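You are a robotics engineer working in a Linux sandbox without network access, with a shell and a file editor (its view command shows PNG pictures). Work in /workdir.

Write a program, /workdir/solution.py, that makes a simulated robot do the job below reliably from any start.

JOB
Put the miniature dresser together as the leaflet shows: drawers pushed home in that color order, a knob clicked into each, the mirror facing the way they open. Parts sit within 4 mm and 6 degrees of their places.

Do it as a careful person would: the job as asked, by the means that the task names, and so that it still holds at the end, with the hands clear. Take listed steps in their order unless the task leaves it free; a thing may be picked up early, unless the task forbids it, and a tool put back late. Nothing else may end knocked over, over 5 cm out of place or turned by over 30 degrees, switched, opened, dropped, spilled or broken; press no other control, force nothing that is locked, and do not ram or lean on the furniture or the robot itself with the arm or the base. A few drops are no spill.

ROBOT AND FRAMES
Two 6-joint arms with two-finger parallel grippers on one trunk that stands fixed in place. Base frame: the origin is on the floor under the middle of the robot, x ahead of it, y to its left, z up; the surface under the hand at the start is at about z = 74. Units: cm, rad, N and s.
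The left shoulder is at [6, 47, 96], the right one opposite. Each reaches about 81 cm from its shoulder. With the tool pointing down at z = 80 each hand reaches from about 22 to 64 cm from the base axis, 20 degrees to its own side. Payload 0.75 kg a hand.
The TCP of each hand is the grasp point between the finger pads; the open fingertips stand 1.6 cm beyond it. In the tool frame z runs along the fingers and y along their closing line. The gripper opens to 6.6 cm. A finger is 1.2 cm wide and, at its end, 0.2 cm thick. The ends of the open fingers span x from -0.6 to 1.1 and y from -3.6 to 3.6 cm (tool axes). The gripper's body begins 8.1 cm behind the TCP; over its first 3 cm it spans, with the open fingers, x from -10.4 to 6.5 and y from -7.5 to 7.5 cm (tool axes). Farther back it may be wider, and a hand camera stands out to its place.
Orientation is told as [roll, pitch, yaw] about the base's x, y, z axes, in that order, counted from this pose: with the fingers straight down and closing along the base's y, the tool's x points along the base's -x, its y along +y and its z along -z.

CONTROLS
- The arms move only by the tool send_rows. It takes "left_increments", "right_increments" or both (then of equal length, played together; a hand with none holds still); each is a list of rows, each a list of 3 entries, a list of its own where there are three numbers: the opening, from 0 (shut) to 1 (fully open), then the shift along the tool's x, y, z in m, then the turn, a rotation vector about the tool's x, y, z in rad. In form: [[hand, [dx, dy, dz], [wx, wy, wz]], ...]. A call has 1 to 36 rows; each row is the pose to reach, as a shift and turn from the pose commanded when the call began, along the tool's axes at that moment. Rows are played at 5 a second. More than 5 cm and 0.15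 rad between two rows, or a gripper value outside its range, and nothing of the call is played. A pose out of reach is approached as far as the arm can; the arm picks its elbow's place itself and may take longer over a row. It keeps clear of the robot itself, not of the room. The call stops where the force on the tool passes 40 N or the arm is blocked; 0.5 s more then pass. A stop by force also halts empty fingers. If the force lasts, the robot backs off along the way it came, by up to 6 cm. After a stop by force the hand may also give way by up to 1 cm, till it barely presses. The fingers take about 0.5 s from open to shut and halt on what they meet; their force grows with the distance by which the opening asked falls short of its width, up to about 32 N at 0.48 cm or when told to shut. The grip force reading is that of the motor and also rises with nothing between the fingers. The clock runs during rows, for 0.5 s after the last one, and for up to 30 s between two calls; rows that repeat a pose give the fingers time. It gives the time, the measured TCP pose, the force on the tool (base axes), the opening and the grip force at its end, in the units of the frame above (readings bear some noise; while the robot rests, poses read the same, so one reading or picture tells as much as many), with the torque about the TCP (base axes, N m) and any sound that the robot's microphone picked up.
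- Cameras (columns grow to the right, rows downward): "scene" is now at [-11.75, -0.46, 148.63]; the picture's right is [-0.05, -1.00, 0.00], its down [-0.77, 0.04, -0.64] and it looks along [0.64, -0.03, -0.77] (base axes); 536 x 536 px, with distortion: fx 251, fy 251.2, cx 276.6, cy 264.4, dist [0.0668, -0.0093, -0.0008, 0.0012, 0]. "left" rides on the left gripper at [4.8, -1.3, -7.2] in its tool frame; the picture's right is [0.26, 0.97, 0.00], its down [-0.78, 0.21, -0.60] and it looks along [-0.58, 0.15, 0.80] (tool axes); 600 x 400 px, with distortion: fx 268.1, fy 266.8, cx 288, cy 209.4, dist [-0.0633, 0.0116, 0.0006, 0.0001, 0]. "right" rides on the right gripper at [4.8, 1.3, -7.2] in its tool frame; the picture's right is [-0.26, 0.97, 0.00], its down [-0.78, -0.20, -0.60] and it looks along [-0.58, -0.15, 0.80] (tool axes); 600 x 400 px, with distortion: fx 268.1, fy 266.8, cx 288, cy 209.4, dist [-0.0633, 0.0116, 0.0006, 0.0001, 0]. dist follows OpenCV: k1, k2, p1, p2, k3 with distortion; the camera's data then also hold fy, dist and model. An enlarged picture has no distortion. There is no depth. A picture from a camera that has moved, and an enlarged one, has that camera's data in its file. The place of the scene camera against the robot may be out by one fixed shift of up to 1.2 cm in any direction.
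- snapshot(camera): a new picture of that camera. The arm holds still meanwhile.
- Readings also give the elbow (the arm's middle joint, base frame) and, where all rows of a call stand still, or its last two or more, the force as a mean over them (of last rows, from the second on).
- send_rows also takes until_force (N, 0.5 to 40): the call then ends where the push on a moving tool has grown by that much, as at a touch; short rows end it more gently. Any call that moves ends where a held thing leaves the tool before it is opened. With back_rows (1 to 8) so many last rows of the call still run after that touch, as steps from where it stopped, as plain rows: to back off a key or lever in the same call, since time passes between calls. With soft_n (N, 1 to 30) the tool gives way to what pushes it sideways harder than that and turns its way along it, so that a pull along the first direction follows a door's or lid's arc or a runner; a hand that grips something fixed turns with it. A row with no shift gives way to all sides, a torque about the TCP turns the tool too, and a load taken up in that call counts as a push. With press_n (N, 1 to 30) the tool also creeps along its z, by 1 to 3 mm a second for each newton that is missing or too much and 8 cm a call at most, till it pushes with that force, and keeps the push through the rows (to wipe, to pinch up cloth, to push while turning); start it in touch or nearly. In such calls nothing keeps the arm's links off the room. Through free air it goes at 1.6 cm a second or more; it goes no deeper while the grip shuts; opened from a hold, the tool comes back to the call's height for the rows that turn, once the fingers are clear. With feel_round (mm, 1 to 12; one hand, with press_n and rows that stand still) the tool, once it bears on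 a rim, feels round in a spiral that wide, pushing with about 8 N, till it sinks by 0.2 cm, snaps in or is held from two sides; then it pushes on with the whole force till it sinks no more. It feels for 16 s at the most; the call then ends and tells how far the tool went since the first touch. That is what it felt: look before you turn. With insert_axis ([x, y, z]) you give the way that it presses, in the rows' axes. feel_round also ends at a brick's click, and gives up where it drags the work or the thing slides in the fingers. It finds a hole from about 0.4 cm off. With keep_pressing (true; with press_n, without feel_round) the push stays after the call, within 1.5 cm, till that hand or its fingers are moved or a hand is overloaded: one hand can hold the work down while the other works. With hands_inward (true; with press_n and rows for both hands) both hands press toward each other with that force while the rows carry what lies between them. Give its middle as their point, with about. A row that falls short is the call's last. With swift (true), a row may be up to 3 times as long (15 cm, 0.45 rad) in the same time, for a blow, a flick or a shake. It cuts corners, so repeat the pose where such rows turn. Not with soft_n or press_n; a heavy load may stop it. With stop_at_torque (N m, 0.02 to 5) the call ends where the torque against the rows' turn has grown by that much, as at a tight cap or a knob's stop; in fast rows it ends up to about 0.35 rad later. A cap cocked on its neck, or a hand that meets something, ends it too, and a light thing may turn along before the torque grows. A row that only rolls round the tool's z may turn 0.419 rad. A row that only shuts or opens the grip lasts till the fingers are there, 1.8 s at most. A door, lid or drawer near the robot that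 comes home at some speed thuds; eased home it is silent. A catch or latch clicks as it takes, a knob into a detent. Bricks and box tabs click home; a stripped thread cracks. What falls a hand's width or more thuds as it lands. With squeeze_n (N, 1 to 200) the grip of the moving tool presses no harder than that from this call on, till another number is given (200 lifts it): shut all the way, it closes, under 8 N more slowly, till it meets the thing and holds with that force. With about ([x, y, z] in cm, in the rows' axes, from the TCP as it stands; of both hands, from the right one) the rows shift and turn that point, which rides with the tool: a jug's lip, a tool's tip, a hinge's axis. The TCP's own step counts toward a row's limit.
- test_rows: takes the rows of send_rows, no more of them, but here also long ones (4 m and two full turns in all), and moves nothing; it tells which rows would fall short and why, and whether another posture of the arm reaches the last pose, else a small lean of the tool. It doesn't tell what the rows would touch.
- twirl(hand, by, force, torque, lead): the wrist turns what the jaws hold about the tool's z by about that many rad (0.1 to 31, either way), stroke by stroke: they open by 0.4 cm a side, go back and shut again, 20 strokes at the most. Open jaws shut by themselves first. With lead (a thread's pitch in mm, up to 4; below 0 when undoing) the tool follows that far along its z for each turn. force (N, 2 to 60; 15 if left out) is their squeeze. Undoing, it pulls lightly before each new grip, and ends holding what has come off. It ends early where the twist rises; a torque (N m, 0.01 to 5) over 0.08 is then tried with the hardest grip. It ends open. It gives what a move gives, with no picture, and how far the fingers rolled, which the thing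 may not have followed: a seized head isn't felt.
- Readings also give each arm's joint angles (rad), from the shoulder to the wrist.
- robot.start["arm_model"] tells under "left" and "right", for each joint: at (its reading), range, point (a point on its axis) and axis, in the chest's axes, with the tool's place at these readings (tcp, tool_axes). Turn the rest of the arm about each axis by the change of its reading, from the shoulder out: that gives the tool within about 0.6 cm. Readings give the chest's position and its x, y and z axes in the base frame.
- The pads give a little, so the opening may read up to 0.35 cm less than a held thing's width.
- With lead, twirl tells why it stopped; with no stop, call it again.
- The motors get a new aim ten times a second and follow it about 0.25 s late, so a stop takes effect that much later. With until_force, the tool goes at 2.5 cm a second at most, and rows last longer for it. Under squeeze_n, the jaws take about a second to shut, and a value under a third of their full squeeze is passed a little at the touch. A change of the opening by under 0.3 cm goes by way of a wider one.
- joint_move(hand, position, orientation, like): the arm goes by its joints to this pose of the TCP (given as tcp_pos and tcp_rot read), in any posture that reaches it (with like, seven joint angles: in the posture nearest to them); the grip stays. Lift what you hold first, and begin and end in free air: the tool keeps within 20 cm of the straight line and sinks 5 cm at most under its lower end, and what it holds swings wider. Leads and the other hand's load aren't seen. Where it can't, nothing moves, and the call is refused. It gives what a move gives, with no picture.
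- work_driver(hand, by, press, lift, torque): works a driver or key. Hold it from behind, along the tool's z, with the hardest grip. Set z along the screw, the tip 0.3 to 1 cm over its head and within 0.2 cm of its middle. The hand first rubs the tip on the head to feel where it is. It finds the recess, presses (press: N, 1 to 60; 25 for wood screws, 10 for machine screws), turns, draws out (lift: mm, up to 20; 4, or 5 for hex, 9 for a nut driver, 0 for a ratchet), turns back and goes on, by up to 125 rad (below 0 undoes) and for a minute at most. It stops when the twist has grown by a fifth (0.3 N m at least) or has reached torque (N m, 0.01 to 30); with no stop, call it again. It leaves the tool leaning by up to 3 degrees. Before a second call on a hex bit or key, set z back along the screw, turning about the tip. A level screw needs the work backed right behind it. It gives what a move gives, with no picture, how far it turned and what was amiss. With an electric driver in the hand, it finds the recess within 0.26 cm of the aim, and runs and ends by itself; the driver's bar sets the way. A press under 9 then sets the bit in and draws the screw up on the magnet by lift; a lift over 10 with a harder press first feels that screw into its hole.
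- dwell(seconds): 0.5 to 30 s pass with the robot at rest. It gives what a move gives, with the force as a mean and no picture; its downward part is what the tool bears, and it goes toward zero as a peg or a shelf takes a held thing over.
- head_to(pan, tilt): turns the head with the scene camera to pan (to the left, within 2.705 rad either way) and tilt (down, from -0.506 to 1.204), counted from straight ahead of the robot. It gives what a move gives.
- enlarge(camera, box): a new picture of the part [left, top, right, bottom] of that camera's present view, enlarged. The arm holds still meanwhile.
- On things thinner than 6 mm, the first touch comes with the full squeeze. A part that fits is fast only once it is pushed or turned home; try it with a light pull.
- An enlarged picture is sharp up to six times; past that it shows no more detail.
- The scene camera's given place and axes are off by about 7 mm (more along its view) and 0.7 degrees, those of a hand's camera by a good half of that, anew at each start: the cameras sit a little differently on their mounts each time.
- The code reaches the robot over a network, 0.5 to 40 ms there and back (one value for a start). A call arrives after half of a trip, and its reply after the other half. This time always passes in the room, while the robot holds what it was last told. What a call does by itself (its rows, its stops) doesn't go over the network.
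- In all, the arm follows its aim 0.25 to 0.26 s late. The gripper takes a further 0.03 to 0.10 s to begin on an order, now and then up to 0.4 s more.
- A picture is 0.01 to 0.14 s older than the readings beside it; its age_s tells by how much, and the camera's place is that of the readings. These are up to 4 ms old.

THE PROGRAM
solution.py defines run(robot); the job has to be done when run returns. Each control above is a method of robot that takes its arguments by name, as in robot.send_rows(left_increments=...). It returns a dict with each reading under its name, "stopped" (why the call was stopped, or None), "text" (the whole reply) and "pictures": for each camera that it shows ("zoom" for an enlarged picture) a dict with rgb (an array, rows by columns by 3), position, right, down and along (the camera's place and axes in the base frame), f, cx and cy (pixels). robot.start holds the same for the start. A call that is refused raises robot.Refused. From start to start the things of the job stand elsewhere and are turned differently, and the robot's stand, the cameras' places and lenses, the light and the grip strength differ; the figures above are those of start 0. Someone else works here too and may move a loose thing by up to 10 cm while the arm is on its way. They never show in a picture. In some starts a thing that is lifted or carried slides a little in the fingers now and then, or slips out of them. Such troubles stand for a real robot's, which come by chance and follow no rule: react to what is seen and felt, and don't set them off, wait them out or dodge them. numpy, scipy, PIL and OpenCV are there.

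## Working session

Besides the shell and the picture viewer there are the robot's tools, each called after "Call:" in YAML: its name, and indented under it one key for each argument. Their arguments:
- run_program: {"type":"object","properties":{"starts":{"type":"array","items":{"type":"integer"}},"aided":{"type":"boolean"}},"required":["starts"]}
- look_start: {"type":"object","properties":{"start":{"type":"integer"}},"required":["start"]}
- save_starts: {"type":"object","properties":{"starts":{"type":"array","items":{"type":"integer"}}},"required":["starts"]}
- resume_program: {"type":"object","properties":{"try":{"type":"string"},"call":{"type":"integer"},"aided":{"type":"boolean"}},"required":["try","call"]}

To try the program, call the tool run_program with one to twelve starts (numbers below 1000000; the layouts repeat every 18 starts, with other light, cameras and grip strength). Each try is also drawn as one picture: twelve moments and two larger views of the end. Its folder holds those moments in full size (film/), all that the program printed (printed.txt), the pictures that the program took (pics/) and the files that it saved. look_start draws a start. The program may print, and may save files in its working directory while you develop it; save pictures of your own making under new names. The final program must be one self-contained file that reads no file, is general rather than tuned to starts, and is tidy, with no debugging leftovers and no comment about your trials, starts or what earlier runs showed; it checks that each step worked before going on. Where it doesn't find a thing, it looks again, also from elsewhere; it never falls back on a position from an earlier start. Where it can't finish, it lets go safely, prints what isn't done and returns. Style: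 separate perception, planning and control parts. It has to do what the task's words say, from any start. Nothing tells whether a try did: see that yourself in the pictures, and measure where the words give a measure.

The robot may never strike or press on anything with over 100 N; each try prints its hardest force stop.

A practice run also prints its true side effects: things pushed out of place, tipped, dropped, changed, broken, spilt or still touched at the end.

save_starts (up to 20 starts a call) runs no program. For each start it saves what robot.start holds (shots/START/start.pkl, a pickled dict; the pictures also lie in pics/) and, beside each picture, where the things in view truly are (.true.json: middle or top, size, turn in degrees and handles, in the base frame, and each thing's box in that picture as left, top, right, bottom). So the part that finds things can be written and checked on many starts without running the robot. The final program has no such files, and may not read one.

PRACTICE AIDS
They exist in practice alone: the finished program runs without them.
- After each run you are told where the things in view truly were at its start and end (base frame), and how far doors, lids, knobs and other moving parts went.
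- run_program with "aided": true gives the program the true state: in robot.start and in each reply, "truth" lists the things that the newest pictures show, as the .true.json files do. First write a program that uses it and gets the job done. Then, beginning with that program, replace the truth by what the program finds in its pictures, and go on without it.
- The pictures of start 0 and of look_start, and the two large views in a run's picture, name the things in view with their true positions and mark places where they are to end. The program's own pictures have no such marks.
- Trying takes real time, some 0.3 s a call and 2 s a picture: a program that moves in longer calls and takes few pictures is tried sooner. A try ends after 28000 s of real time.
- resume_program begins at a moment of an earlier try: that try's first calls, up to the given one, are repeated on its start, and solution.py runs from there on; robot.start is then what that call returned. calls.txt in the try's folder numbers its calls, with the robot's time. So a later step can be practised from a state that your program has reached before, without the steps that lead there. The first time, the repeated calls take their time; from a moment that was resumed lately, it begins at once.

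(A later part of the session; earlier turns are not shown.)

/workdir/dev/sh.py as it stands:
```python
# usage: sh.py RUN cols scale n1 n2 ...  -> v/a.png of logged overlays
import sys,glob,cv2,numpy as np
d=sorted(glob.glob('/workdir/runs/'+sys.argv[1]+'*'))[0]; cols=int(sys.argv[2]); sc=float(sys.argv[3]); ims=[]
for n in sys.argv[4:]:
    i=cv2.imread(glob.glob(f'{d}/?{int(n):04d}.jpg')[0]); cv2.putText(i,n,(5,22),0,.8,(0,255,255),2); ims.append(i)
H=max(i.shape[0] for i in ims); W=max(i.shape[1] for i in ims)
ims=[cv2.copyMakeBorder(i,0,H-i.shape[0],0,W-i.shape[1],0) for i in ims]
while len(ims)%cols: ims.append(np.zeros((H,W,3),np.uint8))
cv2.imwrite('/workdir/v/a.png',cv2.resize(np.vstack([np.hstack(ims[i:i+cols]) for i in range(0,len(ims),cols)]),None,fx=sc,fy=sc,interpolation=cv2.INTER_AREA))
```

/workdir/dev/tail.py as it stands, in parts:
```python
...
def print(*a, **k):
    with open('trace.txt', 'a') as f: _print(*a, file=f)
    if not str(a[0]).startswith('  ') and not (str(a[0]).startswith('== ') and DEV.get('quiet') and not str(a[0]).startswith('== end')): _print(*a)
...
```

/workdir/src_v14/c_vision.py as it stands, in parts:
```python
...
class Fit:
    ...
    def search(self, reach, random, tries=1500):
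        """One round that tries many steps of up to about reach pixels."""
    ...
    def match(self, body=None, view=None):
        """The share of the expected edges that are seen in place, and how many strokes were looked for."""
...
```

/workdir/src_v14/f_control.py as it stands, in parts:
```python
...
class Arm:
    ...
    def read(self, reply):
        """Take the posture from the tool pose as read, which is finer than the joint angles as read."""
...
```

```bash
cd /workdir; cat dev/t107.py; awk '/^== 17/,0' runs/031_start72/trace.txt | cut -c1-210 | head -70
```

```text
exec(open('/workdir/dev/ld.py').read())
r=sys.argv[1]; a,b=int(sys.argv[2]),int(sys.argv[3])
log=pickle.load(open(rd(r)+'/log.pkl','rb'))[1]
for m,name,kw,rep in log:
    if a<=m<=b and name=='send_rows':
        T=rep.get('truth') or (); side=[k for k in kw if 'incr' in k][0].split('_')[0]
        c=[t for t in T if 'miniature' in t['name']][0]
        print(m,side[0],len(kw[side+'_increments']),rep[side+'_tcp_pos'],rep[side+'_ft_force'],c['centre'],c['yaw'],c['tilt'],[(t['name'][:2],round(c['centre'][0]-t['centre'][0],1),t['tilt']) for t in sorted(T,key=lambda t:t['centre'][2]) if ('shelf' in t['name'] or 'drawer' in t['name']) and t['centre'][2]>85],rep.get('heard') or '')
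== 17 fit the teal drawer's knob  #461 t=992 real=2557
   plan knob right last=True from [ 53. -25.  77.] along [ 0.59 -0.25 -0.77] to [39. -0. 86.] along [ 0.76 -0.   -0.65] cam [ 0.65 -0.    0.76] 2.6s
   #463 look r 0.87/80 hand 0.16 0.1 | knob q0.72 0.17 0.4  1.4s 
   #466 fingers (0, 200) -> 1.52
   #471 look l 0.92/191 hand 0.10 0.2 | carcass q0.89 0.04 0.0  2.0s 
   #474 fingers (0, 200) -> 2.29
   #477 look r 0.79/497 0.70/538 hand 0.19 1.0 | knob q0.80 0.09 0.2 | carcass q0.70 0.31 1.0 | teal q0.89 0.09 0.3  4.9s 
        seen [-0.08 -0.09  2.54 -0.25 -0.39 -0.23]
   #478 guide [-0.09  0.09  1.49 -0.04 -0.09 -0.43] [-3.9, -10.7, 2.6] w1.52
   #480 look r 0.78/433 0.71/459 hand 0.21 0.8 | knob q0.77 0.02 0.1 | carcass q0.71 0.23 1.1 | teal q0.88 0.07 0.9  7.1s WIDE
        seen [-0.07 -0.02  1.6   0.77 -0.01 -0.22]
   #481 guide [-0.05 -0.01  0.89  0.24  0.04 -0.1 ] [-5.7, -12.1, 2.8] w1.52
   #482 guide [-0.36 -0.05  0.66  0.04  0.52 -0.13] [-8.3, -13.6, 1.9] w1.52
   #484 look r 0.79/415 0.70/431 hand 0.08 0.1 | knob q0.78 0.02 0.1 | carcass q0.69 0.10 1.1 | teal q0.87 0.03 0.1  5.8s 
        seen [-0.35  0.06  0.8  -0.02  0.52 -0.04]
   #485 guide [-0.32  0.26  2.75 -0.01  0.54 -0.03] [6.4, 13.3, -4.5] w1.52
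   #487 look r 0.78/507 0.69/520 hand 0.09 0.2 | knob q0.83 0.02 0.5 | carcass q0.71 0.17 0.8 | teal q0.86 0.03 0.2  5.8s 
        seen [-0.35  0.27  2.73  0.05  0.67 -0.08]
   #488 guide [-0.12  0.05  1.5   0.08  0.28 -0.01] [-3.8, -13.1, 1.5] w1.52
   #490 look r 0.77/422 0.69/443 hand 0.04 0.1 | knob q0.76 0.01 0.5 | carcass q0.70 0.12 1.0 | teal q0.86 0.02 0.1  8.9s 
        seen [-0.11  0.05  1.5  -0.34  0.19  0.01]
   #491 guide [-0.11  0.04  0.96 -0.14  0.05 -0.11] [-3.5, -9.8, 3.0] w1.52
   #492 guide [ 0.1   0.1   1.52 -0.01 -0.09  0.15] [6.3, 13.5, -5.4] w1.52
   #493 guide [ 0.   -0.04  1.01  0.13 -0.03 -0.05] [-4.4, -12.8, 1.5] w1.52
   #494 guide [ 0.08 -0.02  0.11 -0.17  0.13 -0.06] [-5.6, -12.6, 2.2] w1.52
   #496 look r 0.77/416 0.70/429 hand 1.17 4.0 | knob q0.70 0.04 0.2 | carcass q0.67 0.19 1.0 | teal q0.86 0.08 0.6  10.0s WIDE
        seen [-0.32  0.93  0.78  3.82  0.5  -0.42]
   #497 guide [-0.24  0.93  2.59  3.48  0.3  -0.22] [6.4, 13.2, -5.4] w1.52
   #499 look r FAIL hand 0.00 0.0 | knob q0.00 0.00 0.0 | carcass q0.00 0.00 0.0 | teal q0.00 0.00 0.0  113.5s 
fit the teal drawer's knob: the knob and its seat are not where they were thought to be
== 17 fit the teal drawer's knob  #499 t=1067 real=2895 c50
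   #500 fingers (4.2, 200) -> 4.22
   #510 survey missing ['cream', 'green', 'teal', 'blue', 'carcass', 'top', 'shelf', 'shelf', 'shelf', 'knob'] moved [] 108.9s
   plan knob right last=True from [ 25. -41. 110.] along [-0.01  0.03 -1.  ] to [39. -0. 85.] along [ 0.76 -0.01 -0.65] cam [ 0.65 -0.01  0.76] 0.0s
   #514 look l 0.64/142 hand 0.06 0.2 | carcass q-1.00 0.00 0.0  1.6s 
   #516 fingers (0, 200) -> 0.00
fit the teal drawer's knob: the fingers missed the top
== 17 fit the teal drawer's knob  #516 t=1159 real=3216 c51
   #517 fingers (4.2, 200) -> 4.14
   #526 survey missing ['cream', 'green', 'teal', 'blue', 'carcass', 'top', 'shelf', 'shelf', 'shelf', 'knob'] moved [] 109.4s
   plan knob right last=True from [ 25. -41. 110.] along [-0.01  0.03 -1.  ] to [39. -0. 85.] along [ 0.76 -0.01 -0.65] cam [ 0.65 -0.01  0.76] 0.0s
   #530 look l 0.73/82 hand 0.05 0.2 | carcass q-1.00 0.00 0.0  1.3s 
   #532 fingers (0, 200) -> 0.00
fit the teal drawer's knob: the fingers missed the top
== 17 fit the teal drawer's knob  #532 t=1220 real=3386 c52
   #533 fingers (4.2, 200) -> 4.22
   #542 survey missing ['cream', 'green', 'teal', 'blue', 'carcass', 'top', 'shelf', 'shelf', 'shelf', 'knob'] moved [] 101.5s
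   plan knob right last=True from [ 25. -41. 110.] along [-0.01  0.03 -1.  ] to [39. -0. 85.] along [ 0.76 -0.01 -0.65] cam [ 0.65 -0.01  0.76] 0.0s
   #546 look l FAIL hand 0.00 0.0 | carcass q0.00 0.00 0.0  1.1s 
fit the teal drawer's knob: the carcass is not where it was thought to be
== 17 fit the teal drawer's knob  #546 t=1277 real=3546 c53
   #554 survey missing ['cream', 'green', 'teal', 'blue', 'carcass', 'top', 'shelf', 'shelf', 'shelf', 'knob'] moved [] 88.7s
   plan knob right last=True from [ 25. -41. 110.] along [-0.01  0.03 -1.  ] to [39. -0. 85.] along [ 0.76 -0.01 -0.65] cam [ 0.65 -0.01  0.76] 0.0s
   #558 look l FAIL hand 0.00 0.0 | carcass q0.00 0.00 0.0  1.1s 
fit the teal drawer's knob: the carcass is not where it was thought to be
== 17 fit the teal drawer's knob  #558 t=1332 real=3692 c54
   #566 survey missing ['cream', 'green', 'teal', 'blue', 'carcass', 'top', 'shelf', 'shelf', 'shelf', 'knob'] moved [] 85.3s
   plan knob right last=True from [ 25. -41. 110.] along [-0.01  0.03 -1.  ] to [39. -0. 85.] along [ 0.76 -0.01 -0.65] cam [ 0.65 -0.01  0.76] 0.0s
   #570 look l FAIL hand 0.00 0.0 | carcass q0.00 0.00 0.0  1.6s 
fit the teal drawer's knob: the carcass is not where it was thought to be
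== 17 fit the teal drawer's knob  #570 t=1387 real=3844 c55
   #578 survey missing ['cream', 'green', 'teal', 'blue', 'carcass', 'top', 'shelf', 'shelf', 'shelf', 'knob'] moved [] 83.3s
   plan knob right last=True from [ 25. -41. 110.] along [-0.01  0.02 -1.  ] to [39. -0. 85.] along [ 0.76 -0.01 -0.65] cam [ 0.65 -0.01  0.76] 0.0s
   #582 look l FAIL hand 0.00 0.0 | carcass q0.00 0.00 0.0  1.3s 
fit the teal drawer's knob: the carcass is not where it was thought to be
   #590 survey missing ['cream', 'green', 'teal', 'blue', 'carcass', 'top', 'shelf', 'shelf', 'shelf', 'knob'] moved [] 77.8s
   plan knob right last=True from [ 25. -41. 110.] along [-0.01  0.03 -1.  ] to [ 37. -31.  77.] along [-0.45  0.46 -0.77] cam [ 0.54 -0.55 -0.64] 0.1s
   #594 look r 0.89/456 0.88/372 hand 0.10 0.4 | knob q0.80 0.52 15.1 | holder q0.90 0.05 0.2  2.9s WIDE
        seen [  0.2   -0.78   3.64 -14.97   0.45   0.33]
   #595 guide [ 0.04  0.02  1.72  0.05 -0.06 -0.15] [8.7, 0.9, -5.9] w1.55
```

```bash
cd /workdir; export OMP_NUM_THREADS=1; python dev/t107.py 031_start72 470 503 | cut -c1-230; python dev/sh.py 031_start72 2 0.8 477 484 496 499
```

```text
470 l 18 [48.39, 5.31, 102.19] [-9.0, 4.8, -0.9] [47.1, 0.4, 85.7] -90.0 0 [('sh', 0.2, 180), ('gr', 0.2, 90), ('sh', 0.2, 180), ('cr', 0.3, 90)] 
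472 l 5 [48.45, 1.82, 99.44] [-10.9, 8.3, -1.4] [47.1, 0.4, 85.7] -90.0 0 [('sh', 0.2, 180), ('gr', 0.2, 90), ('sh', 0.2, 180), ('cr', 0.3, 90)] 
473 l 1 [48.48, 1.8, 99.46] [-11.8, 9.9, 0.6] [47.2, 0.4, 85.7] -90.0 0 [('sh', 0.3, 180), ('gr', 0.3, 90), ('sh', 0.3, 180), ('cr', 0.4, 90)] 
474 l 1 [48.48, 1.8, 99.46] [-12.3, 10.0, -0.3] [47.2, 0.4, 85.7] -90.0 0 [('sh', 0.3, 180), ('gr', 0.3, 90), ('sh', 0.3, 180), ('cr', 0.4, 90)] 
475 l 3 [48.56, 1.78, 99.42] [4.2, -0.9, 8.3] [47.2, 0.4, 85.7] -90.0 0 [('sh', 0.3, 180), ('gr', 0.3, 90), ('sh', 0.3, 180), ('cr', 0.3, 90)] 
478 r 4 [38.34, 1.06, 85.7] [-3.9, -10.7, 2.6] [47.2, 0.4, 85.7] -90.0 0 [('sh', 0.3, 180), ('gr', 0.3, 90), ('sh', 0.3, 180), ('cr', 0.3, 90)] 
481 r 4 [39.05, 1.04, 85.72] [-5.7, -12.1, 2.8] [47.2, 0.4, 85.7] -90.0 0 [('sh', 0.2, 180), ('gr', 0.3, 90), ('sh', 0.3, 180), ('cr', 0.3, 90)] 
482 r 6 [39.28, 1.31, 85.69] [-8.3, -13.6, 1.9] [47.2, 0.4, 85.7] -90.0 0 [('sh', 0.2, 180), ('gr', 0.3, 90), ('sh', 0.3, 180), ('cr', 0.3, 90)] 
485 r 5 [37.32, 1.29, 85.97] [6.4, 13.3, -4.5] [47.2, 0.3, 85.7] -90.0 0 [('sh', 0.2, 180), ('gr', 0.3, 90), ('sh', 0.3, 180), ('cr', 0.3, 90)] 
488 r 4 [38.54, 1.08, 85.73] [-3.8, -13.1, 1.5] [47.2, 0.3, 85.7] -90.0 0 [('sh', 0.2, 180), ('gr', 0.3, 90), ('sh', 0.3, 180), ('cr', 0.3, 90)] 
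491 r 4 [39.08, 1.08, 85.7] [-3.5, -9.8, 3.0] [47.2, 0.3, 85.7] -90.0 0 [('sh', 0.2, 180), ('gr', 0.3, 90), ('sh', 0.3, 180), ('cr', 0.3, 90)] 
492 r 3 [38.52, 0.89, 85.78] [6.3, 13.5, -5.4] [47.2, 0.3, 85.7] -90.0 0 [('sh', 0.2, 180), ('gr', 0.3, 90), ('sh', 0.3, 180), ('cr', 0.3, 90)] 
493 r 4 [39.02, 0.98, 85.62] [-4.4, -12.8, 1.5] [47.2, 0.3, 85.7] -90.0 0 [('sh', 0.2, 180), ('gr', 0.3, 90), ('sh', 0.3, 180), ('cr', 0.3, 90)] 
494 r 30 [39.92, 0.89, 85.63] [-5.6, -12.6, 2.2] [47.2, 0.3, 85.7] -90.0 0 [('sh', 0.3, 180), ('gr', 0.3, 90), ('sh', 0.3, 180), ('cr', 0.3, 90)] 
497 r 5 [38.05, 0.85, 85.76] [6.4, 13.2, -5.4] [47.2, 0.3, 85.7] -90.0 0 [('te', 1.9, 89), ('sh', 0.3, 180), ('gr', 0.3, 90), ('sh', 0.3, 180), ('cr', 0.3, 90)] 
500 l 1 [48.48, 1.75, 99.03] [-3.9, 1.8, 3.4] [47.2, 0.3, 85.7] -90.0 0 [('te', 2.1, 86), ('sh', 0.2, 180), ('gr', 0.3, 90), ('sh', 0.3, 180), ('cr', 0.3, 90)] 
501 l 5 [48.48, 5.23, 101.83] [13.8, -9.3, -0.2] [47.2, 0.3, 85.7] -90.0 0 [('te', 2.1, 86), ('sh', 0.2, 180), ('gr', 0.3, 90), ('sh', 0.3, 180), ('cr', 0.3, 90)] 
503 r 3 [38.03, 1.08, 85.34] [-7.2, -14.2, 6.0] [47.2, 0.3, 85.7] -90.0 0 [('te', 2.0, 94), ('sh', 0.2, 180), ('gr', 0.3, 90), ('sh', 0.3, 180), ('cr', 0.3, 90)] 
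```

View /workdir/v/a.png

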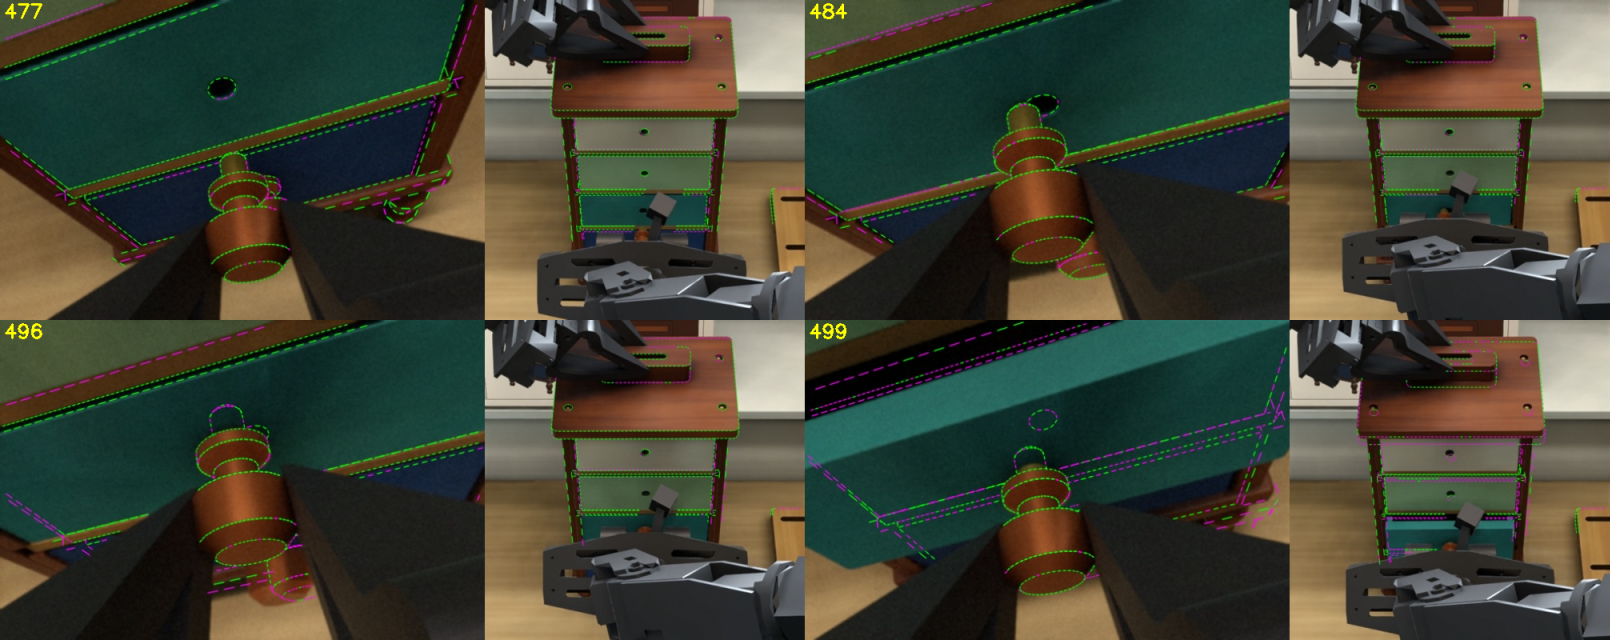

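```bash
cd /workdir; awk '/^== 16/,0' runs/031_start71/trace.txt | cut -c1-200 | head -60
```

```text
== 16 fit the blue drawer's knob  #493 t=790 real=2081
   plan knob right last=True from [ 33. -26.  77.] along [-0.46  0.19 -0.87] to [39.  0. 81.] along [ 0.86  0.05 -0.5 ] cam [-0.5  -0.03 -0.87] 4.2s
   #495 look r FAIL hand 0.00 0.0 | knob q0.00 0.00 0.0  2.3s 
fit the blue drawer's knob: the knob is not where it was thought to be
== 16 fit the blue drawer's knob  #495 t=798 real=2099 c50
   #502 confirm 0.63 -> 0.64 knob [ 31.7 -19.5  74.8] z[0.03 1.   0.  ] x[-0. -0.  1.]
   #503 confirm 0.63 -> 0.62 knob [ 31.7 -19.5  74.8] z[0.03 1.   0.  ] x[-0. -0.  1.]
   #504 confirm 0.68 -> 0.66 knob [ 33.7 -17.6  75.4] z[-0. -0.  1.] x[ 1. -0.  0.]
   #505 front []
   #505 survey missing ['knob'] moved [] 20.6s
   plan knob right last=True from [ 33. -17.  77.] along [ 0.54 -0.54 -0.64] to [39.  0. 81.] along [ 0.64  0.04 -0.77] cam [0.77 0.05 0.64] 3.0s
   #507 look r 0.81/251 hand 0.13 0.2 | knob q0.75 0.05 0.2  1.6s 
   #509 TEXT heard: thud
   #510 TEXT heard: thud
   #510 fingers (0, 200) -> 1.56
   #515 look l 0.93/171 hand 0.14 0.2 | carcass q0.92 0.18 0.0  3.7s 
   #518 fingers (0, 200) -> 2.30
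   #521 look r 0.82/349 0.79/457 hand 0.19 0.8 | knob q0.83 0.03 0.2 | carcass q0.78 0.08 0.5 | blue q0.91 0.12 0.6  5.3s 
        seen [-0.11  0.19  2.64 -0.16 -0.    0.02]
   #522 guide [ 0.02 -0.    1.54  0.26  0.18  0.07] [-5.6, -10.7, 2.6] w1.56
   #524 look r 0.78/361 0.79/421 hand 0.19 0.2 | knob q0.83 0.01 0.1 | carcass q0.78 0.13 0.3 | blue q0.92 0.02 0.3  12.5s WIDE
        seen [ 0.12 -0.07  1.72  0.08  0.6   0.13]
   #525 guide [ 0.01  0.03  0.9  -0.05  0.22  0.22] [-5.7, -11.2, 2.2] w1.56
   #526 guide [-0.03 -0.05  0.11 -0.18  0.25  0.  ] [-7.0, -12.5, 2.0] w1.56
   #528 look r 0.86/343 0.80/393 hand 0.03 0.1 | knob q0.76 0.02 0.5 | carcass q0.81 0.09 0.5 | blue q-1.00 0.02 0.2  4.2s 
        seen [-0.05 -0.02  0.11 -0.16  0.57 -0.04]
   #529 TEXT heard: snap
   #529 guide [-0.1  -0.04 -0.05 -0.06  0.33  0.23] [-9.4, -13.5, 4.8] w1.56
   #531 fingers (3.0, 200) -> 3.05
   #533 fingers (4.2, 200) -> 4.20
   #540 front []
   #540 survey missing ['knob'] moved [] 11.4s
== 17 fit the teal drawer's knob  #540 t=872 real=2269
   plan knob right last=True from [ 42. -32.  77.] along [-0.24  0.24 -0.94] to [39.  0. 86.] along [ 0.94  0.06 -0.34] cam [-0.34 -0.02 -0.94] 3.3s
   #542 look r 0.91/185 hand 0.07 0.2 | knob q0.82 0.03 0.0  2.6s 
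   #545 fingers (0, 200) -> 1.56
   #549 look l 0.94/162 hand 0.10 0.2 | carcass q0.92 0.16 0.0  2.4s 
   #552 fingers (0, 200) -> 2.30
   #555 look r 0.75/478 0.80/559 hand 0.24 0.5 | knob q0.59 0.05 2.4 | carcass q0.86 0.24 0.5 | teal q0.91 0.14 0.4  5.8s WIDE
        seen [ 0.26 -0.13  2.5  -0.84 -1.96 -0.  ]
   #556 guide [-0.08  0.01  1.45 -0.14 -0.03  0.26] [-3.9, -11.3, 3.6] w1.56
   #558 look r 0.73/372 0.78/482 hand 0.13 0.2 | knob q0.59 0.01 0.2 | carcass q0.85 0.10 0.7 | teal q0.95 0.06 0.2  6.9s 
        seen [-0.21 -0.02  1.51 -0.52 -0.13  0.31]
   #559 guide [-0.13  0.22  0.9   0.11 -0.25  0.13] [-4.4, -10.0, 2.8] w1.56
   #560 guide [ 0.06 -0.13  1.72  0.04 -0.05 -0.14] [4.4, 12.1, -7.5] w1.56
   #561 guide [ 0.04 -0.14  0.85  0.03 -0.11 -0.02] [-4.7, -10.7, 4.2] w1.56
   #562 guide [-0.12  0.1   1.67 -0.04  0.13 -0.07] [4.9, 12.1, -6.5] w1.56
   #563 guide [ 0.04 -0.07  0.97 -0.12  0.08  0.01] [-4.1, -11.9, 4.2] w1.56
   #564 guide [-0.02 -0.01  0.04 -0.02  0.07  0.13] [-4.8, -11.7, 5.0] w1.56
   #566 look r 0.74/339 0.77/429 hand 0.07 0.1 | knob q0.57 0.04 0.4 | carcass q0.87 0.10 0.6 | teal q0.98 0.06 0.1  38.8s 
        seen [-0.12 -0.01  0.12  0.57 -0.02 -0.05]
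   #567 TEXT heard: snap
   #567 guide [ 0.06 -0.01 -0.2  -0.16 -0.29  0.1 ] [-4.9, -11.4, 4.5] w1.56
   #569 fingers (3.0, 200) -> 2.95
   #571 fingers (4.2, 200) -> 4.20
   #578 front []
   #578 survey missing ['knob'] moved [] 13.0s
== 18 fit the green drawer's knob  #578 t=956 real=2526
   plan knob right last=True from [ 42. -27.  78.] along [-0.16  0.07 -0.98] to [39.  0. 90.] along [ 0.97  0.22 -0.  ] cam [ 0.22 -0.97 -0.  ] 3.8s
   #580 look r 0.87/273 hand 0.06 0.3 | knob q0.86 0.01 0.2  1.6s 
```

```bash
cd /workdir; awk '/^== 18/,0' runs/031_start41/trace.txt | cut -c1-200 | head -90
```

```text
== 18 fit the green drawer's knob  #602 t=1034 real=2538
   plan knob left last=True from [27. 13. 76.] along [-0.01  0.5  -0.87] to [39.  2. 91.] along [ 0.5   0.03 -0.87] cam [0.87 0.04 0.5 ] 2.1s
   #604 look l 0.76/62 hand 0.08 0.1 | knob q0.79 0.06 1.2  1.7s 
   #607 fingers (0, 200) -> 1.54
   #611 look r 0.90/211 hand 0.10 0.1 | carcass q0.87 0.08 0.0  1.8s 
   #614 fingers (0, 200) -> 2.31
   #617 look l 0.77/643 0.80/290 hand 0.31 0.7 | knob q0.81 0.06 1.3 | carcass q0.73 0.09 0.3 | green q-1.00 0.34 0.8  5.6s WIDE
        seen [ 0.05 -0.01  2.44  1.1   0.06 -0.97]
   #618 guide [ 0.01  0.08  1.56 -0.11  0.05 -0.15] [-6.9, 13.3, -0.7] w1.54
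   #620 look l 0.73/639 0.79/314 hand 0.11 0.2 | knob q0.81 0.01 0.1 | carcass q0.76 0.04 0.3 | green q-1.00 0.03 0.1  4.8s 
        seen [-0.1   0.08  1.52 -0.13  0.24 -0.25]
   #621 guide [ 0.13  0.11  0.99 -0.07 -0.05  0.29] [-3.5, 4.6, 0.8] w1.54
   #622 guide [-0.13  0.19  1.55  0.21  0.19  0.15] [7.5, -15.3, -1.3] w1.54
   #623 guide [-0.07 -0.07  0.97 -0.03  0.12 -0.  ] [-8.3, 13.0, -0.3] w1.54
   #624 guide [0.11 0.21 1.58 0.25 0.12 0.01] [9.3, -14.5, -2.1] w1.54
   #625 guide [ 0.01  0.01  0.94 -0.27  0.2  -0.09] [-8.3, 11.4, 0.4] w1.54
   #626 guide [-0.04 -0.04  0.19 -0.07  0.04 -0.02] [-8.0, 12.0, -1.1] w1.54
   #628 look l FAIL hand 0.00 0.0 | knob q0.00 0.00 0.0 | carcass q0.00 0.00 0.0 | green q0.00 0.00 0.0  25.9s 
   #629 guide [-0.09  0.15  2.   -0.12  0.42  0.21] [9.1, -14.6, -1.4] w1.54
   #631 look l FAIL hand 0.00 0.0 | knob q0.00 0.00 0.0 | carcass q0.00 0.00 0.0 | green q0.00 0.00 0.0  131.4s 
fit the green drawer's knob: the knob and its seat are not where they were thought to be
== 18 fit the green drawer's knob  #631 t=1097 real=2850 c51
   #634 fingers (4.2, 200) -> 4.20
   #642 front ['shelf 0.90', 'shelf 0.26', 'cream 0.26', 'green 2.25']
   #642 survey missing [] moved [] 6.8s
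== 7 push shelf 2 home  #642 t=1143 real=2976 c52
   #648 front ['shelf 0.90', 'shelf 0.26', 'cream 0.26', 'green 2.25']
   #648 survey missing [] moved [] 6.3s
   #651 look l 0.70/541 0.79/522 hand 0.16 0.1 | carcass q0.77 0.05 0.2  9.9s 
   #659 front ['shelf 0.26', 'cream 0.26', 'green 2.25']
   #659 survey missing [] moved [] 8.1s
== 8 push shelf 3 home  #659 t=1172 real=3054
   #662 look l 0.66/428 0.74/541 hand 0.04 0.5 | carcass q0.70 0.04 0.2  14.7s 
   #670 front ['cream 0.26', 'green 2.25']
   #670 survey missing [] moved [] 5.9s
== 10 fit the cream drawer  #670 t=1203 real=3132
   #673 look l 0.73/408 0.75/470 hand 0.07 0.4 | cream q0.84 0.13 1.0 | carcass q0.73 0.05 0.2  3.7s 
   #678 look l 0.69/430 0.74/470 hand 0.05 0.3 | cream q0.83 0.17 1.0 | carcass q0.70 0.02 0.2  5.3s 
   #683 front ['green 2.25']
   #683 survey missing [] moved [] 6.4s
== 11 fit the green drawer  #683 t=1231 real=3187
   #686 look l 0.70/443 0.82/436 hand 0.09 0.4 | green q0.84 1.82 4.5 | carcass q0.77 0.09 0.3  9.0s WIDE
   #691 look l 0.67/424 0.82/382 hand 0.11 0.2 | green q0.74 0.25 0.2 | carcass q0.72 0.11 0.1  8.6s 
   #696 front []
   #696 survey missing [] moved [] 6.7s
== 18 fit the green drawer's knob  #696 t=1259 real=3241
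   plan knob left last=True from [ 25.  42. 110.] along [ 0.03  0.01 -1.  ] to [39.  2. 91.] along [ 0.48  0.01 -0.87] cam [0.87 0.05 0.48] 0.2s
   #700 look r 0.89/210 hand 0.11 0.3 | carcass q0.85 0.07 0.2  1.9s 
   #703 fingers (0, 200) -> 2.31
   #706 look l 0.74/782 0.80/297 hand 0.20 0.7 | knob q0.83 0.03 0.2 | carcass q0.69 0.09 0.5 | green q-1.00 0.08 0.4  8.6s 
        seen [-0.17 -0.07  2.72  0.2   0.43 -0.66]
   #707 guide [-0.03  0.07  1.74 -0.1   0.01  0.03] [-6.8, 12.0, -0.1] w1.54
   #709 look l 0.80/748 0.81/319 hand 0.25 0.3 | knob q0.80 0.01 0.1 | carcass q0.72 0.10 0.6 | green q-1.00 0.04 0.5  9.0s WIDE
        seen [ 0.14  0.22  1.72  0.36 -0.05  0.35]
   #710 guide [-0.05  0.06  0.98 -0.22 -0.05 -0.01] [-8.0, 12.1, -0.5] w1.54
   #711 guide [ 0.   -0.01  0.21  0.04 -0.09 -0.14] [-8.7, 13.5, -1.5] w1.54
   #713 look l FAIL hand 0.00 0.0 | knob q0.00 0.00 0.0 | carcass q0.00 0.00 0.0 | green q0.00 0.00 0.0  22.8s 
   #714 guide [-0.    0.28  1.98 -0.15 -0.1   0.15] [8.8, -14.5, -1.6] w1.54
   #716 look l FAIL hand 0.00 0.0 | knob q0.00 0.00 0.0 | carcass q0.00 0.00 0.0 | green q0.00 0.00 0.0  82.5s 
fit the green drawer's knob: the knob and its seat are not where they were thought to be
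== 18 fit the green drawer's knob  #716 t=1315 real=3466 c53
   #719 fingers (4.2, 200) -> 4.22
   #727 front ['shelf 0.90', 'green 2.73']
   #727 survey missing [] moved [] 6.9s
== 7 push shelf 2 home  #727 t=1361 real=3557 c54
   #733 front ['shelf 0.90', 'green 2.73']
   #733 survey missing [] moved [] 6.4s
   #736 look l 0.65/473 0.72/516 hand 0.10 0.1 | carcass q0.68 0.04 0.1  12.6s 
   #744 front ['green 2.73']
   #744 survey missing [] moved [('carcass', 0.7)] 4.8s
== 11 fit the green drawer  #744 t=1395 real=3632
   #747 look l 0.67/445 0.84/418 hand 0.06 0.3 | green q0.93 2.45 1.8 | carcass q0.79 0.05 0.2  5.4s WIDE
   #752 look l 0.66/424 0.83/367 hand 0.07 0.1 | green q0.69 0.31 0.3 | carcass q0.73 0.09 0.4  8.0s 
   #757 front []
   #757 survey missing [] moved [] 7.6s
== 18 fit the green drawer's knob  #757 t=1424 real=3689
   plan knob left last=True from [ 25.  42. 110.] along [ 0.03  0.01 -1.  ] to [40.  2. 91.] along [ 0.48  0.   -0.88] cam [0.87 0.05 0.48] 0.1s
   #761 look r 0.89/204 hand 0.07 0.2 | carcass q0.86 0.11 0.0  2.2s 
   #764 fingers (0, 200) -> 2.31
   #767 look l 0.77/749 0.79/292 hand 0.18 0.7 | knob q0.86 0.38 15.4 | carcass q0.73 0.13 0.3 | green q-1.00 0.11 0.2  8.0s WIDE
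        seen [ -0.27  -0.43   2.83 -15.81  -0.06  -0.24]
   #768 guide [ 0.03  0.1   1.55  0.1  -0.16  0.2 ] [2.2, -2.3, 4.7] w1.54
   #770 look l 0.76/649 0.84/284 hand 0.20 0.4 | knob q0.82 0.02 0.3 | carcass q0.86 0.05 0.3 | green q0.89 0.07 0.7  3.0s 
        seen [ 0.21  0.2   1.57  0.35 -0.37  0.5 ]
   #771 guide [-0.02 -0.05  0.99  0.12 -0.08 -0.19] [-6.4, 11.9, 0.6] w1.54
   #772 guide [ 0.29 -0.1   0.75 -0.12 -0.3  -0.35] [-10.2, 14.9, 1.1] w1.54
   #774 look l 0.77/554 0.84/286 hand 0.07 0.2 | knob q0.83 0.01 0.2 | carcass q0.88 0.04 0.2 | green q0.89 0.05 0.1  3.5s 
        seen [ 0.15 -0.08  0.75 -0.3  -0.31 -0.18]
   #775 guide [ 0.26  0.1   2.71 -0.04 -0.46  0.29] [5.4, -11.6, -3.6] w1.54
   #777 look l 0.77/727 0.83/277 hand 0.05 0.0 | knob q0.85 0.01 0.4 | carcass q0.81 0.04 0.3 | green q0.87 0.10 0.1  4.0s 
```

```bash
cd /workdir; cat > dev/t110.py <<'E'
import glob,re,sys,numpy as np
rows=[]
for f in sorted(glob.glob('runs/02[4-9]_*/trace.txt')+glob.glob('runs/03*/trace.txt')):
    L=open(f).read().split('\n'); step=''
    for i,l in enumerate(L):
        if l.startswith('=='): step=l
        if 'knob' not in step: continue
        m=re.match(r'\s+#(\d+) guide \[(.*?)\] \[(.*?)\]',l)
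        if m and i+1<len(L) and ' look ' in L[i+1]:
            o=np.array(m.group(2).split(),float)
            if o[2]<1.2:
                nxt=L[i+2:i+8]; seen=[x for x in nxt[:1] if 'seen' in x]
                s=np.array(re.search(r'\[(.*)\]',seen[0]).group(1).split(),float) if seen else None
                snap=any('snap' in x for x in nxt[:6])
                rows.append((o[2],f.split('/')[1],m.group(1),o[:2],None if s is None else s[:3],snap,m.group(3)))
rows.sort(key=lambda r:r[0])
print(len(rows))
import collections
print(collections.Counter((round(r[0]*10)/10,r[5]) for r in rows))
for r in rows:
    if r[0]>0.25 or not r[5]: print(*r)
E
python dev/t110.py
```

```text
215
Counter({(0.1, True): 85, (0.2, True): 31, (0.6, False): 19, (0.7, False): 16, (0.0, True): 15, (0.5, False): 10, (0.8, False): 10, (0.4, False): 9, (0.1, False): 4, (0.2, False): 4, (0.0, False): 3, (0.3, True): 3, (-0.1, True): 2, (0.9, False): 2, (0.3, False): 1, (1.0, False): 1})
0.01 029_start41 668 [0.1  0.05] [ 0.07 -0.01 -0.01] False -5.7, -4.7, 4.2
0.01 031_start56 683 [ 0.07 -0.02] [0.11 0.   0.01] False -1.8, 0.7, 4.5
0.03 031_start72 599 [ 0.03 -0.03] [ 0.05 -0.   -0.01] False -7.8, -2.6, 4.4
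0.07 029_start53 472 [ 0.02 -0.06] None False -5.6, -10.7, 5.0
0.1 029_start41 515 [-0.01  0.02] None False -4.4, -9.0, 3.6
0.11 031_start72 494 [ 0.08 -0.02] [-0.32  0.93  0.78] False -5.6, -12.6, 2.2
0.13 029_start49 641 [ 0.09 -0.03] [ 0.07 -0.06  0.1 ] False -6.0, -1.3, 4.8
0.19 031_start41 626 [-0.04 -0.04] None False -8.0, 12.0, -1.1
0.21 031_start41 711 [ 0.   -0.01] None False -8.7, 13.5, -1.5
0.22 031_start41 882 [ 0.06 -0.11] [ 0.12 -1.15  0.53] False -9.9, -13.1, 0.9
0.25 025_start25 582 [-0.1  -0.07] None False -4.9, -11.1, 3.1
0.27 024_start2 683 [0.04 0.14] None False -11.0, -8.2, 7.0
0.27 030_start49 651 [-0.02 -0.03] [ 0.01 -0.02  0.29] True -5.1, -11.4, 5.3
0.29 029_start51 507 [0.14 0.13] [0.01 0.06 0.35] True -5.5, -8.4, 6.7
0.32 030_start49 690 [0.05 0.06] [0.16 0.08 0.33] True -5.6, -12.3, 2.4
0.36 024_start2 671 [-0.    0.08] None False -10.9, -8.9, 5.0
0.38 029_start45 481 [-0.02 -0.03] [ 0.04 -0.04  0.54] False -7.1, -10.9, 4.6
0.4 024_start2 717 [0.05 0.16] None False -13.3, -8.2, 7.2
0.41 030_start62 654 [-0.29  0.1 ] [-0.06  0.06  0.6 ] False -7.1, -12.7, 2.7
0.42 024_start2 706 [-0.    0.01] None False -11.2, -8.2, 7.2
0.43 029_start52 430 [-0.12  0.  ] [-0.03  0.01  0.5 ] False -6.9, -14.2, 3.8
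0.44 029_start42 519 [-0.14 -0.09] [ 0.02 -0.05  0.48] False -8.1, -15.0, 5.1
0.44 030_start46 596 [-0.13 -0.04] [ 0.   -0.    0.55] False -6.5, -13.6, 4.6
0.45 025_start30 457 [0.25 0.13] [0.12 0.09 0.51] False -6.5, -13.6, 3.0
0.48 030_start59 557 [0.05 0.09] [-0.08 -0.01  0.55] False -8.0, -13.3, 5.6
0.49 029_start36 481 [-0.05 -0.06] [ 0.03 -0.09  0.52] False -8.2, -15.4, 6.7
0.51 026_start44 665 [-0.25 -0.27] [-0.19 -0.28  0.64] False -6.7, -10.5, 3.1
0.51 029_start43 584 [-0.14  0.01] [-0.1   0.01  0.6 ] False -8.7, -15.5, 4.4
0.51 029_start51 495 [0.07 0.06] [0.06 0.05 0.5 ] False -9.9, -13.6, 6.4
0.52 024_start2 608 [0.26 0.3 ] [0.22 0.21 0.67] False -6.9, -5.6, 2.3
0.52 029_start51 623 [-0.21 -0.11] [-0.17 -0.07  0.54] False -6.0, -11.8, 2.5
0.52 031_start65 627 [-0.01  0.31] [0.06 0.21 0.49] False -5.6, -8.9, 3.7
0.54 029_start42 507 [-0.16 -0.3 ] [-0.11 -0.29  0.61] False -7.0, -12.3, 4.6
0.54 030_start55 715 [ 0.03 -0.08] [-0.05 -0.11  0.64] False -9.1, -10.8, 5.6
0.55 031_start64 723 [ 0.29 -0.22] [ 0.26 -0.22  0.74] False -7.2, -12.2, 2.9
0.56 024_start2 488 [-0.15 -0.04] [-0.18 -0.05  0.62] False -6.7, -12.0, 1.9
0.56 026_start22 468 [-0.16 -0.08] [-0.09 -0.07  0.67] False -9.2, -17.3, 6.6
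0.56 030_start55 652 [-0.01 -0.07] [-0.08 -0.11  0.63] False -9.2, -12.5, 6.3
0.57 024_start2 466 [-0.24 -0.33] [-0.1  -0.28  0.65] False -7.2, -6.9, 1.2
0.57 029_start43 574 [-0.46  0.01] [-0.35  0.04  0.68] False -4.5, -9.1, 3.0
0.58 030_start55 683 [0.15 0.02] [ 0.02 -0.06  0.7 ] False -9.8, -12.1, 5.8
0.59 024_start1 658 [-0.21 -0.29] [-0.16 -0.12  0.72] False -7.7, -6.9, 2.8
0.59 024_start2 728 [0.08 0.27] None False -10.8, -7.4, 8.4
0.6 030_start55 602 [ 0.13 -0.  ] [-0.05 -0.09  0.68] False -10.4, -13.0, 6.0
0.61 031_start56 518 [-0.09 -0.01] [-0.03 -0.01  0.6 ] False -9.1, -10.5, 6.0
0.62 030_start58 613 [-0.24 -0.31] [-0.27 -0.38  0.68] False -7.9, -11.1, 3.6
0.62 030_start65 725 [-0.4 -0.1] [-0.36 -0.09  0.69] False -7.8, -13.0, 1.6
0.63 024_start1 572 [-0.3  -0.28] [-0.16 -0.15  0.7 ] False -9.1, -13.4, 3.7
0.63 024_start1 598 [-0.64 -0.53] [-0.62 -0.45  0.82] False -5.8, -1.4, -0.3
0.63 030_start67 514 [0.24 0.16] [0.11 0.16 0.7 ] False -9.7, -19.1, 3.4
0.64 024_start2 619 [0.24 0.29] [0.19 0.12 0.75] False -8.7, -10.2, 1.7
0.64 030_start59 541 [0.31 0.16] [0.27 0.13 0.69] False -5.9, -10.7, 4.7
0.65 024_start1 739 [-0.21 -0.2 ] [-0.14 -0.13  0.71] False -8.1, -9.0, 5.1
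0.66 024_start1 672 [-0.46 -0.48] [-0.5  -0.46  0.79] False -6.0, -5.3, -0.2
0.66 024_start2 695 [-0.06  0.49] None False -10.3, -5.8, 5.3
0.66 030_start46 706 [-0.43 -0.12] [-0.49 -0.07  0.73] False -7.3, -12.3, 2.1
0.66 031_start72 482 [-0.36 -0.05] [-0.35  0.06  0.8 ] False -8.3, -13.6, 1.9
0.67 024_start1 624 [-0.71 -0.48] [-0.7  -0.4   0.82] False -3.6, -1.8, 0.2
0.67 024_start1 686 [-0.52 -0.28] [-0.54 -0.23  0.8 ] False -5.1, -2.5, 0.4
0.68 024_start1 610 [-0.49 -0.43] [-0.45 -0.35  0.81] False -4.4, -1.8, 0.1
0.68 024_start2 500 [-0.37 -0.8 ] [-0.39 -0.78  0.69] False -4.0, -0.6, -0.7
0.69 024_start1 560 [-0.57 -0.38] [-0.53 -0.43  0.78] False -5.8, -7.3, 0.2
0.69 024_start2 478 [-0.46 -0.7 ] [-0.49 -0.7   0.68] False -3.9, 1.9, -1.0
0.7 030_start55 588 [0.37 0.11] [0.34 0.05 0.77] False -8.4, -10.7, 2.8
0.72 024_start1 584 [-0.53 -0.22] [-0.49 -0.15  0.81] False -6.6, -6.6, 1.5
0.73 030_start58 549 [0.25 0.25] [0.3  0.34 0.81] False -6.2, -10.2, 3.3
0.73 031_start41 898 [0.4  0.33] [0.43 0.4  0.78] False -10.2, -10.9, -1.5
0.74 030_start55 693 [0.58 0.02] [ 0.6  -0.03  0.78] False -5.9, -6.0, 3.8
0.74 030_start55 727 [0.58 0.08] [0.62 0.04 0.77] False -8.3, -12.1, 4.3
0.75 030_start55 703 [0.5  0.15] [0.52 0.14 0.77] False -8.4, -11.8, 4.5
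0.75 031_start41 772 [ 0.29 -0.1 ] [ 0.15 -0.08  0.75] False -10.2, 14.9, 1.1
0.76 030_start55 616 [0.51 0.14] [0.51 0.11 0.79] False -7.7, -9.8, 4.0
0.76 030_start55 626 [ 0.46 -0.04] [ 0.5  -0.07  0.79] False -6.1, -6.9, 2.7
0.76 030_start67 628 [-0.45 -0.29] [-0.46 -0.4   0.84] False -9.2, -14.6, -0.9
0.77 030_start55 640 [0.49 0.09] [0.49 0.08 0.78] False -6.9, -8.9, 3.3
0.77 031_start49 520 [-0.39 -0.27] [-0.42 -0.28  0.79] False -7.8, -13.0, 5.8
0.84 030_start65 628 [-0.44 -0.31] [-0.44 -0.29  0.87] False -8.6, -12.2, 3.5
0.85 031_start41 844 [0.46 0.37] [ 0.43 -0.07  1.14] False -10.3, -10.8, 0.1
0.85 031_start41 914 [0.09 0.36] [0.12 0.15 0.91] False -9.6, -8.4, 0.5
0.86 030_start65 638 [-0.14 -0.27] [-0.12 -0.26  0.88] False -8.3, -12.0, 2.3
0.91 031_start41 872 [0.48 0.57] [0.52 0.16 1.11] False -10.8, -12.1, 0.4
0.97 031_start41 860 [0.56 0.29] [0.57 0.01 1.11] False -11.0, -10.9, 0.1
```

```bash
cd /workdir; grep -c "does not click" runs/0[23]*/trace.txt | grep -v ':0'; awk '/^== 19/,0' runs/031_start41/trace.txt | cut -c1-180 | head -64;  python dev/sh.py 031_start41 2 0.8 626 628 844 846 884 886 2>&1 | tail -1
```

```text
== 19 fit the cream drawer's knob  #802 t=1500 real=3875
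   plan knob right last=False from [ 33. -21.  76.] along [-0.01  0.26 -0.97] to [ 44. -32.  76.] along [-0.   -0.26 -0.97] cam [ 0.    0.97 -0.26] 4.5s
   #804 look r 0.82/369 hand 0.03 0.4 | knob q0.83 0.02 0.7  1.6s 
   #807 fingers (0, 200) -> 1.54
   #810 look r 0.85/133 hand 0.13 0.2 | knob q0.81 0.12 0.1  1.4s 
   #812 fingers (3.0, 200) -> 3.06
   #814 look r 0.87/139 hand 0.03 0.1 | knob q0.84 0.33 0.2  1.1s 
   #819 front []
   #819 survey missing [] moved [] 6.5s
   plan knob right last=True from [ 45. -33.  76.] along [-0.    0.64 -0.77] to [40.  2. 95.] along [ 0.63  0.32 -0.71] cam [ 0.78 -0.21  0.59] 2.3s
   #821 look r 0.92/153 hand 0.12 0.2 | knob q0.86 0.14 0.4  1.4s 
   #824 fingers (0, 200) -> 1.54
   #829 look l 0.90/187 hand 0.16 0.2 | carcass q0.86 0.06 0.1  2.6s 
   #831 look l 0.91/177 hand 0.02 0.2 | carcass q0.86 0.01 0.1  2.3s 
   #834 fingers (0, 200) -> 2.31
   #837 look r 0.73/711 0.79/287 hand 0.44 0.7 | knob q0.89 0.03 1.1 | carcass q0.68 0.11 0.4 | cream q0.88 0.22 0.6  7.4s WIDE
        seen [ 0.1  -0.17  2.72 -1.23 -0.88  1.01]
   #838 guide [ 0.08 -0.05  1.59 -0.29 -0.04 -0.18] [-5.5, -10.1, 0.7] w1.54
   #840 look r 0.74/646 0.78/302 hand 0.12 0.2 | knob q0.88 0.00 0.2 | carcass q0.63 0.06 0.4 | cream q-1.00 0.02 0.2  7.8s 
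        seen [-0.   -0.07  1.72 -0.16 -0.21 -0.05]
   #841 guide [ 0.13 -0.05  0.99 -0.19 -0.4  -0.01] [-5.5, -7.4, 0.3] w1.54
   #842 guide [-0.39  0.29  1.55 -0.07  0.44  0.14] [6.4, 11.4, -2.6] w1.54
   #843 guide [ 0.06 -0.01  0.96 -0.2   0.17 -0.21] [-6.0, -10.4, -0.1] w1.54
   #844 guide [ 0.46  0.37  0.85  0.45 -0.51 -0.12] [-10.3, -10.8, 0.1] w1.54
   #846 look r 0.75/548 0.79/295 hand 0.57 0.5 | knob q0.87 0.00 0.1 | carcass q0.65 0.10 0.4 | cream q-1.00 0.14 0.4  6.8s WIDE
        seen [ 0.43 -0.07  1.14 -0.34 -0.74  0.03]
   #847 guide [ 0.23  0.21  3.07 -0.18 -0.59  0.39] [7.3, 12.3, -2.6] w1.54
   #849 look r 0.74/722 0.80/276 hand 0.27 0.2 | knob q0.88 0.01 0.2 | carcass q0.71 0.09 0.4 | cream q-1.00 0.07 0.1  6.7s 
        seen [ 0.19  0.49  3.02 -0.23 -0.32  0.44]
   #850 guide [ 0.06 -0.03  1.47  0.02 -0.21  0.25] [-6.7, -10.4, -0.3] w1.54
   #852 look r 0.75/587 0.78/307 hand 0.28 0.2 | knob q0.87 0.01 0.1 | carcass q0.64 0.10 0.3 | cream q-1.00 0.03 0.2  6.7s WIDE
        seen [ 0.16 -0.26  1.5  -0.05 -0.37  0.41]
   #853 guide [ 0.52 -0.08  1.05  0.19 -0.52 -0.4 ] [-2.5, -2.9, 1.8] w1.54
   #854 guide [-0.47  0.22  1.49  0.12  0.43  0.17] [7.2, 11.8, -1.7] w1.54
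   #855 guide [-0.08  0.04  1.04  0.13  0.19 -0.13] [-7.0, -11.0, -1.4] w1.54
   #856 guide [-0.36  0.16  1.57 -0.05  0.33  0.16] [5.7, 11.9, -1.9] w1.54
   #857 guide [ 0.07 -0.03  1.03 -0.15  0.06 -0.14] [-7.8, -10.6, -0.4] w1.54
   #858 guide [-0.34  0.18  1.54 -0.07  0.37  0.38] [7.7, 10.7, -1.6] w1.54
   #859 guide [-0.08  0.    1.    0.07 -0.11 -0.17] [-7.1, -11.2, 0.1] w1.54
   #860 guide [ 0.56  0.29  0.97  0.44 -0.89 -0.43] [-11.0, -10.9, 0.1] w1.54
   #862 look r 0.75/564 0.77/302 hand 0.22 0.1 | knob q0.86 0.01 0.2 | carcass q0.63 0.08 0.3 | cream q-1.00 0.01 0.0  8.9s 
        seen [ 0.57  0.01  1.11  0.15 -0.79 -0.41]
   #863 guide [ 0.42  0.21  3.07  0.07 -0.65 -0.35] [6.3, 12.6, -2.4] w1.54
   #865 look r 0.73/730 0.80/274 hand 0.16 0.1 | knob q0.88 0.00 0.2 | carcass q0.69 0.07 0.4 | cream q-1.00 0.03 0.1  8.6s 
        seen [ 0.39  0.44  3.04 -0.07 -0.33 -0.22]
   #866 guide [ 0.15  0.    1.59 -0.11 -0.1  -0.13] [-6.9, -9.4, -0.5] w1.54
   #868 look r 0.75/604 0.78/305 hand 0.08 0.2 | knob q0.88 0.00 0.2 | carcass q0.62 0.06 0.2 | cream q-1.00 0.03 0.0  7.6s 
        seen [ 0.18 -0.04  1.52  0.12 -0.21  0.04]
   #869 guide [ 0.16  0.01  0.97  0.22 -0.09 -0.1 ] [-8.4, -10.4, 0.2] w1.54
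   #870 guide [-0.38  0.29  1.46  0.26  0.33  0.07] [6.3, 10.8, -1.7] w1.54
   #871 guide [-0.02  0.11  0.95  0.15  0.03 -0.27] [-7.3, -11.2, -1.1] w1.54
   #872 guide [ 0.48  0.57  0.91  0.59 -0.47 -0.02] [-10.8, -12.1, 0.4] w1.54
   #874 look r 0.75/563 0.79/296 hand 0.46 0.7 | knob q0.85 0.00 0.1 | carcass q0.65 0.09 0.3 | cream q-1.00 0.09 0.1  8.1s WIDE
        seen [ 0.52  0.16  1.11 -0.01 -0.53  0.51]
   #875 guide [ 0.31  0.45  2.86  0.03 -0.35  0.47] [6.9, 11.7, -2.5] w1.54
   #877 look r 0.73/708 0.81/273 hand 0.25 0.3 | knob q0.87 0.01 0.2 | carcass q0.65 0.08 0.3 | cream q-1.00 0.07 0.0  8.2s 
        seen [ 0.27  0.7   2.81  0.25 -0.23  0.35]
   #878 guide [ 0.1  -0.19  1.52  0.03 -0.07 -0.15] [-0.9, 1.3, -5.3] w1.54
   #880 look r 0.77/593 0.79/307 hand 0.14 0.7 | knob q0.89 0.01 0.2 | carcass q0.64 0.10 0.2 | cream q-1.00 0.09 0.1  7.2s WIDE
        seen [ 0.13 -0.2   1.44  0.11  0.35  0.6 ]
   #881 guide [-0.05 -0.06  0.9  -0.2  -0.57  0.27] [1.1, 3.1, 4.5] w1.54
   #882 guide [ 0.06 -0.11  0.22  0.42 -0.06  0.13] [-9.9, -13.1, 0.9] w1.54
   #884 look r 0.70/380 0.77/327 hand 0.67 0.7 | knob q0.81 0.17 10.0 | carcass q0.64 0.10 0.2 | cream q-1.00 0.11 0.3  6.2s WIDE
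        seen [ 0.12 -1.15  0.53 -9.42  1.09 -0.22]
IndexError: list index out of range
```

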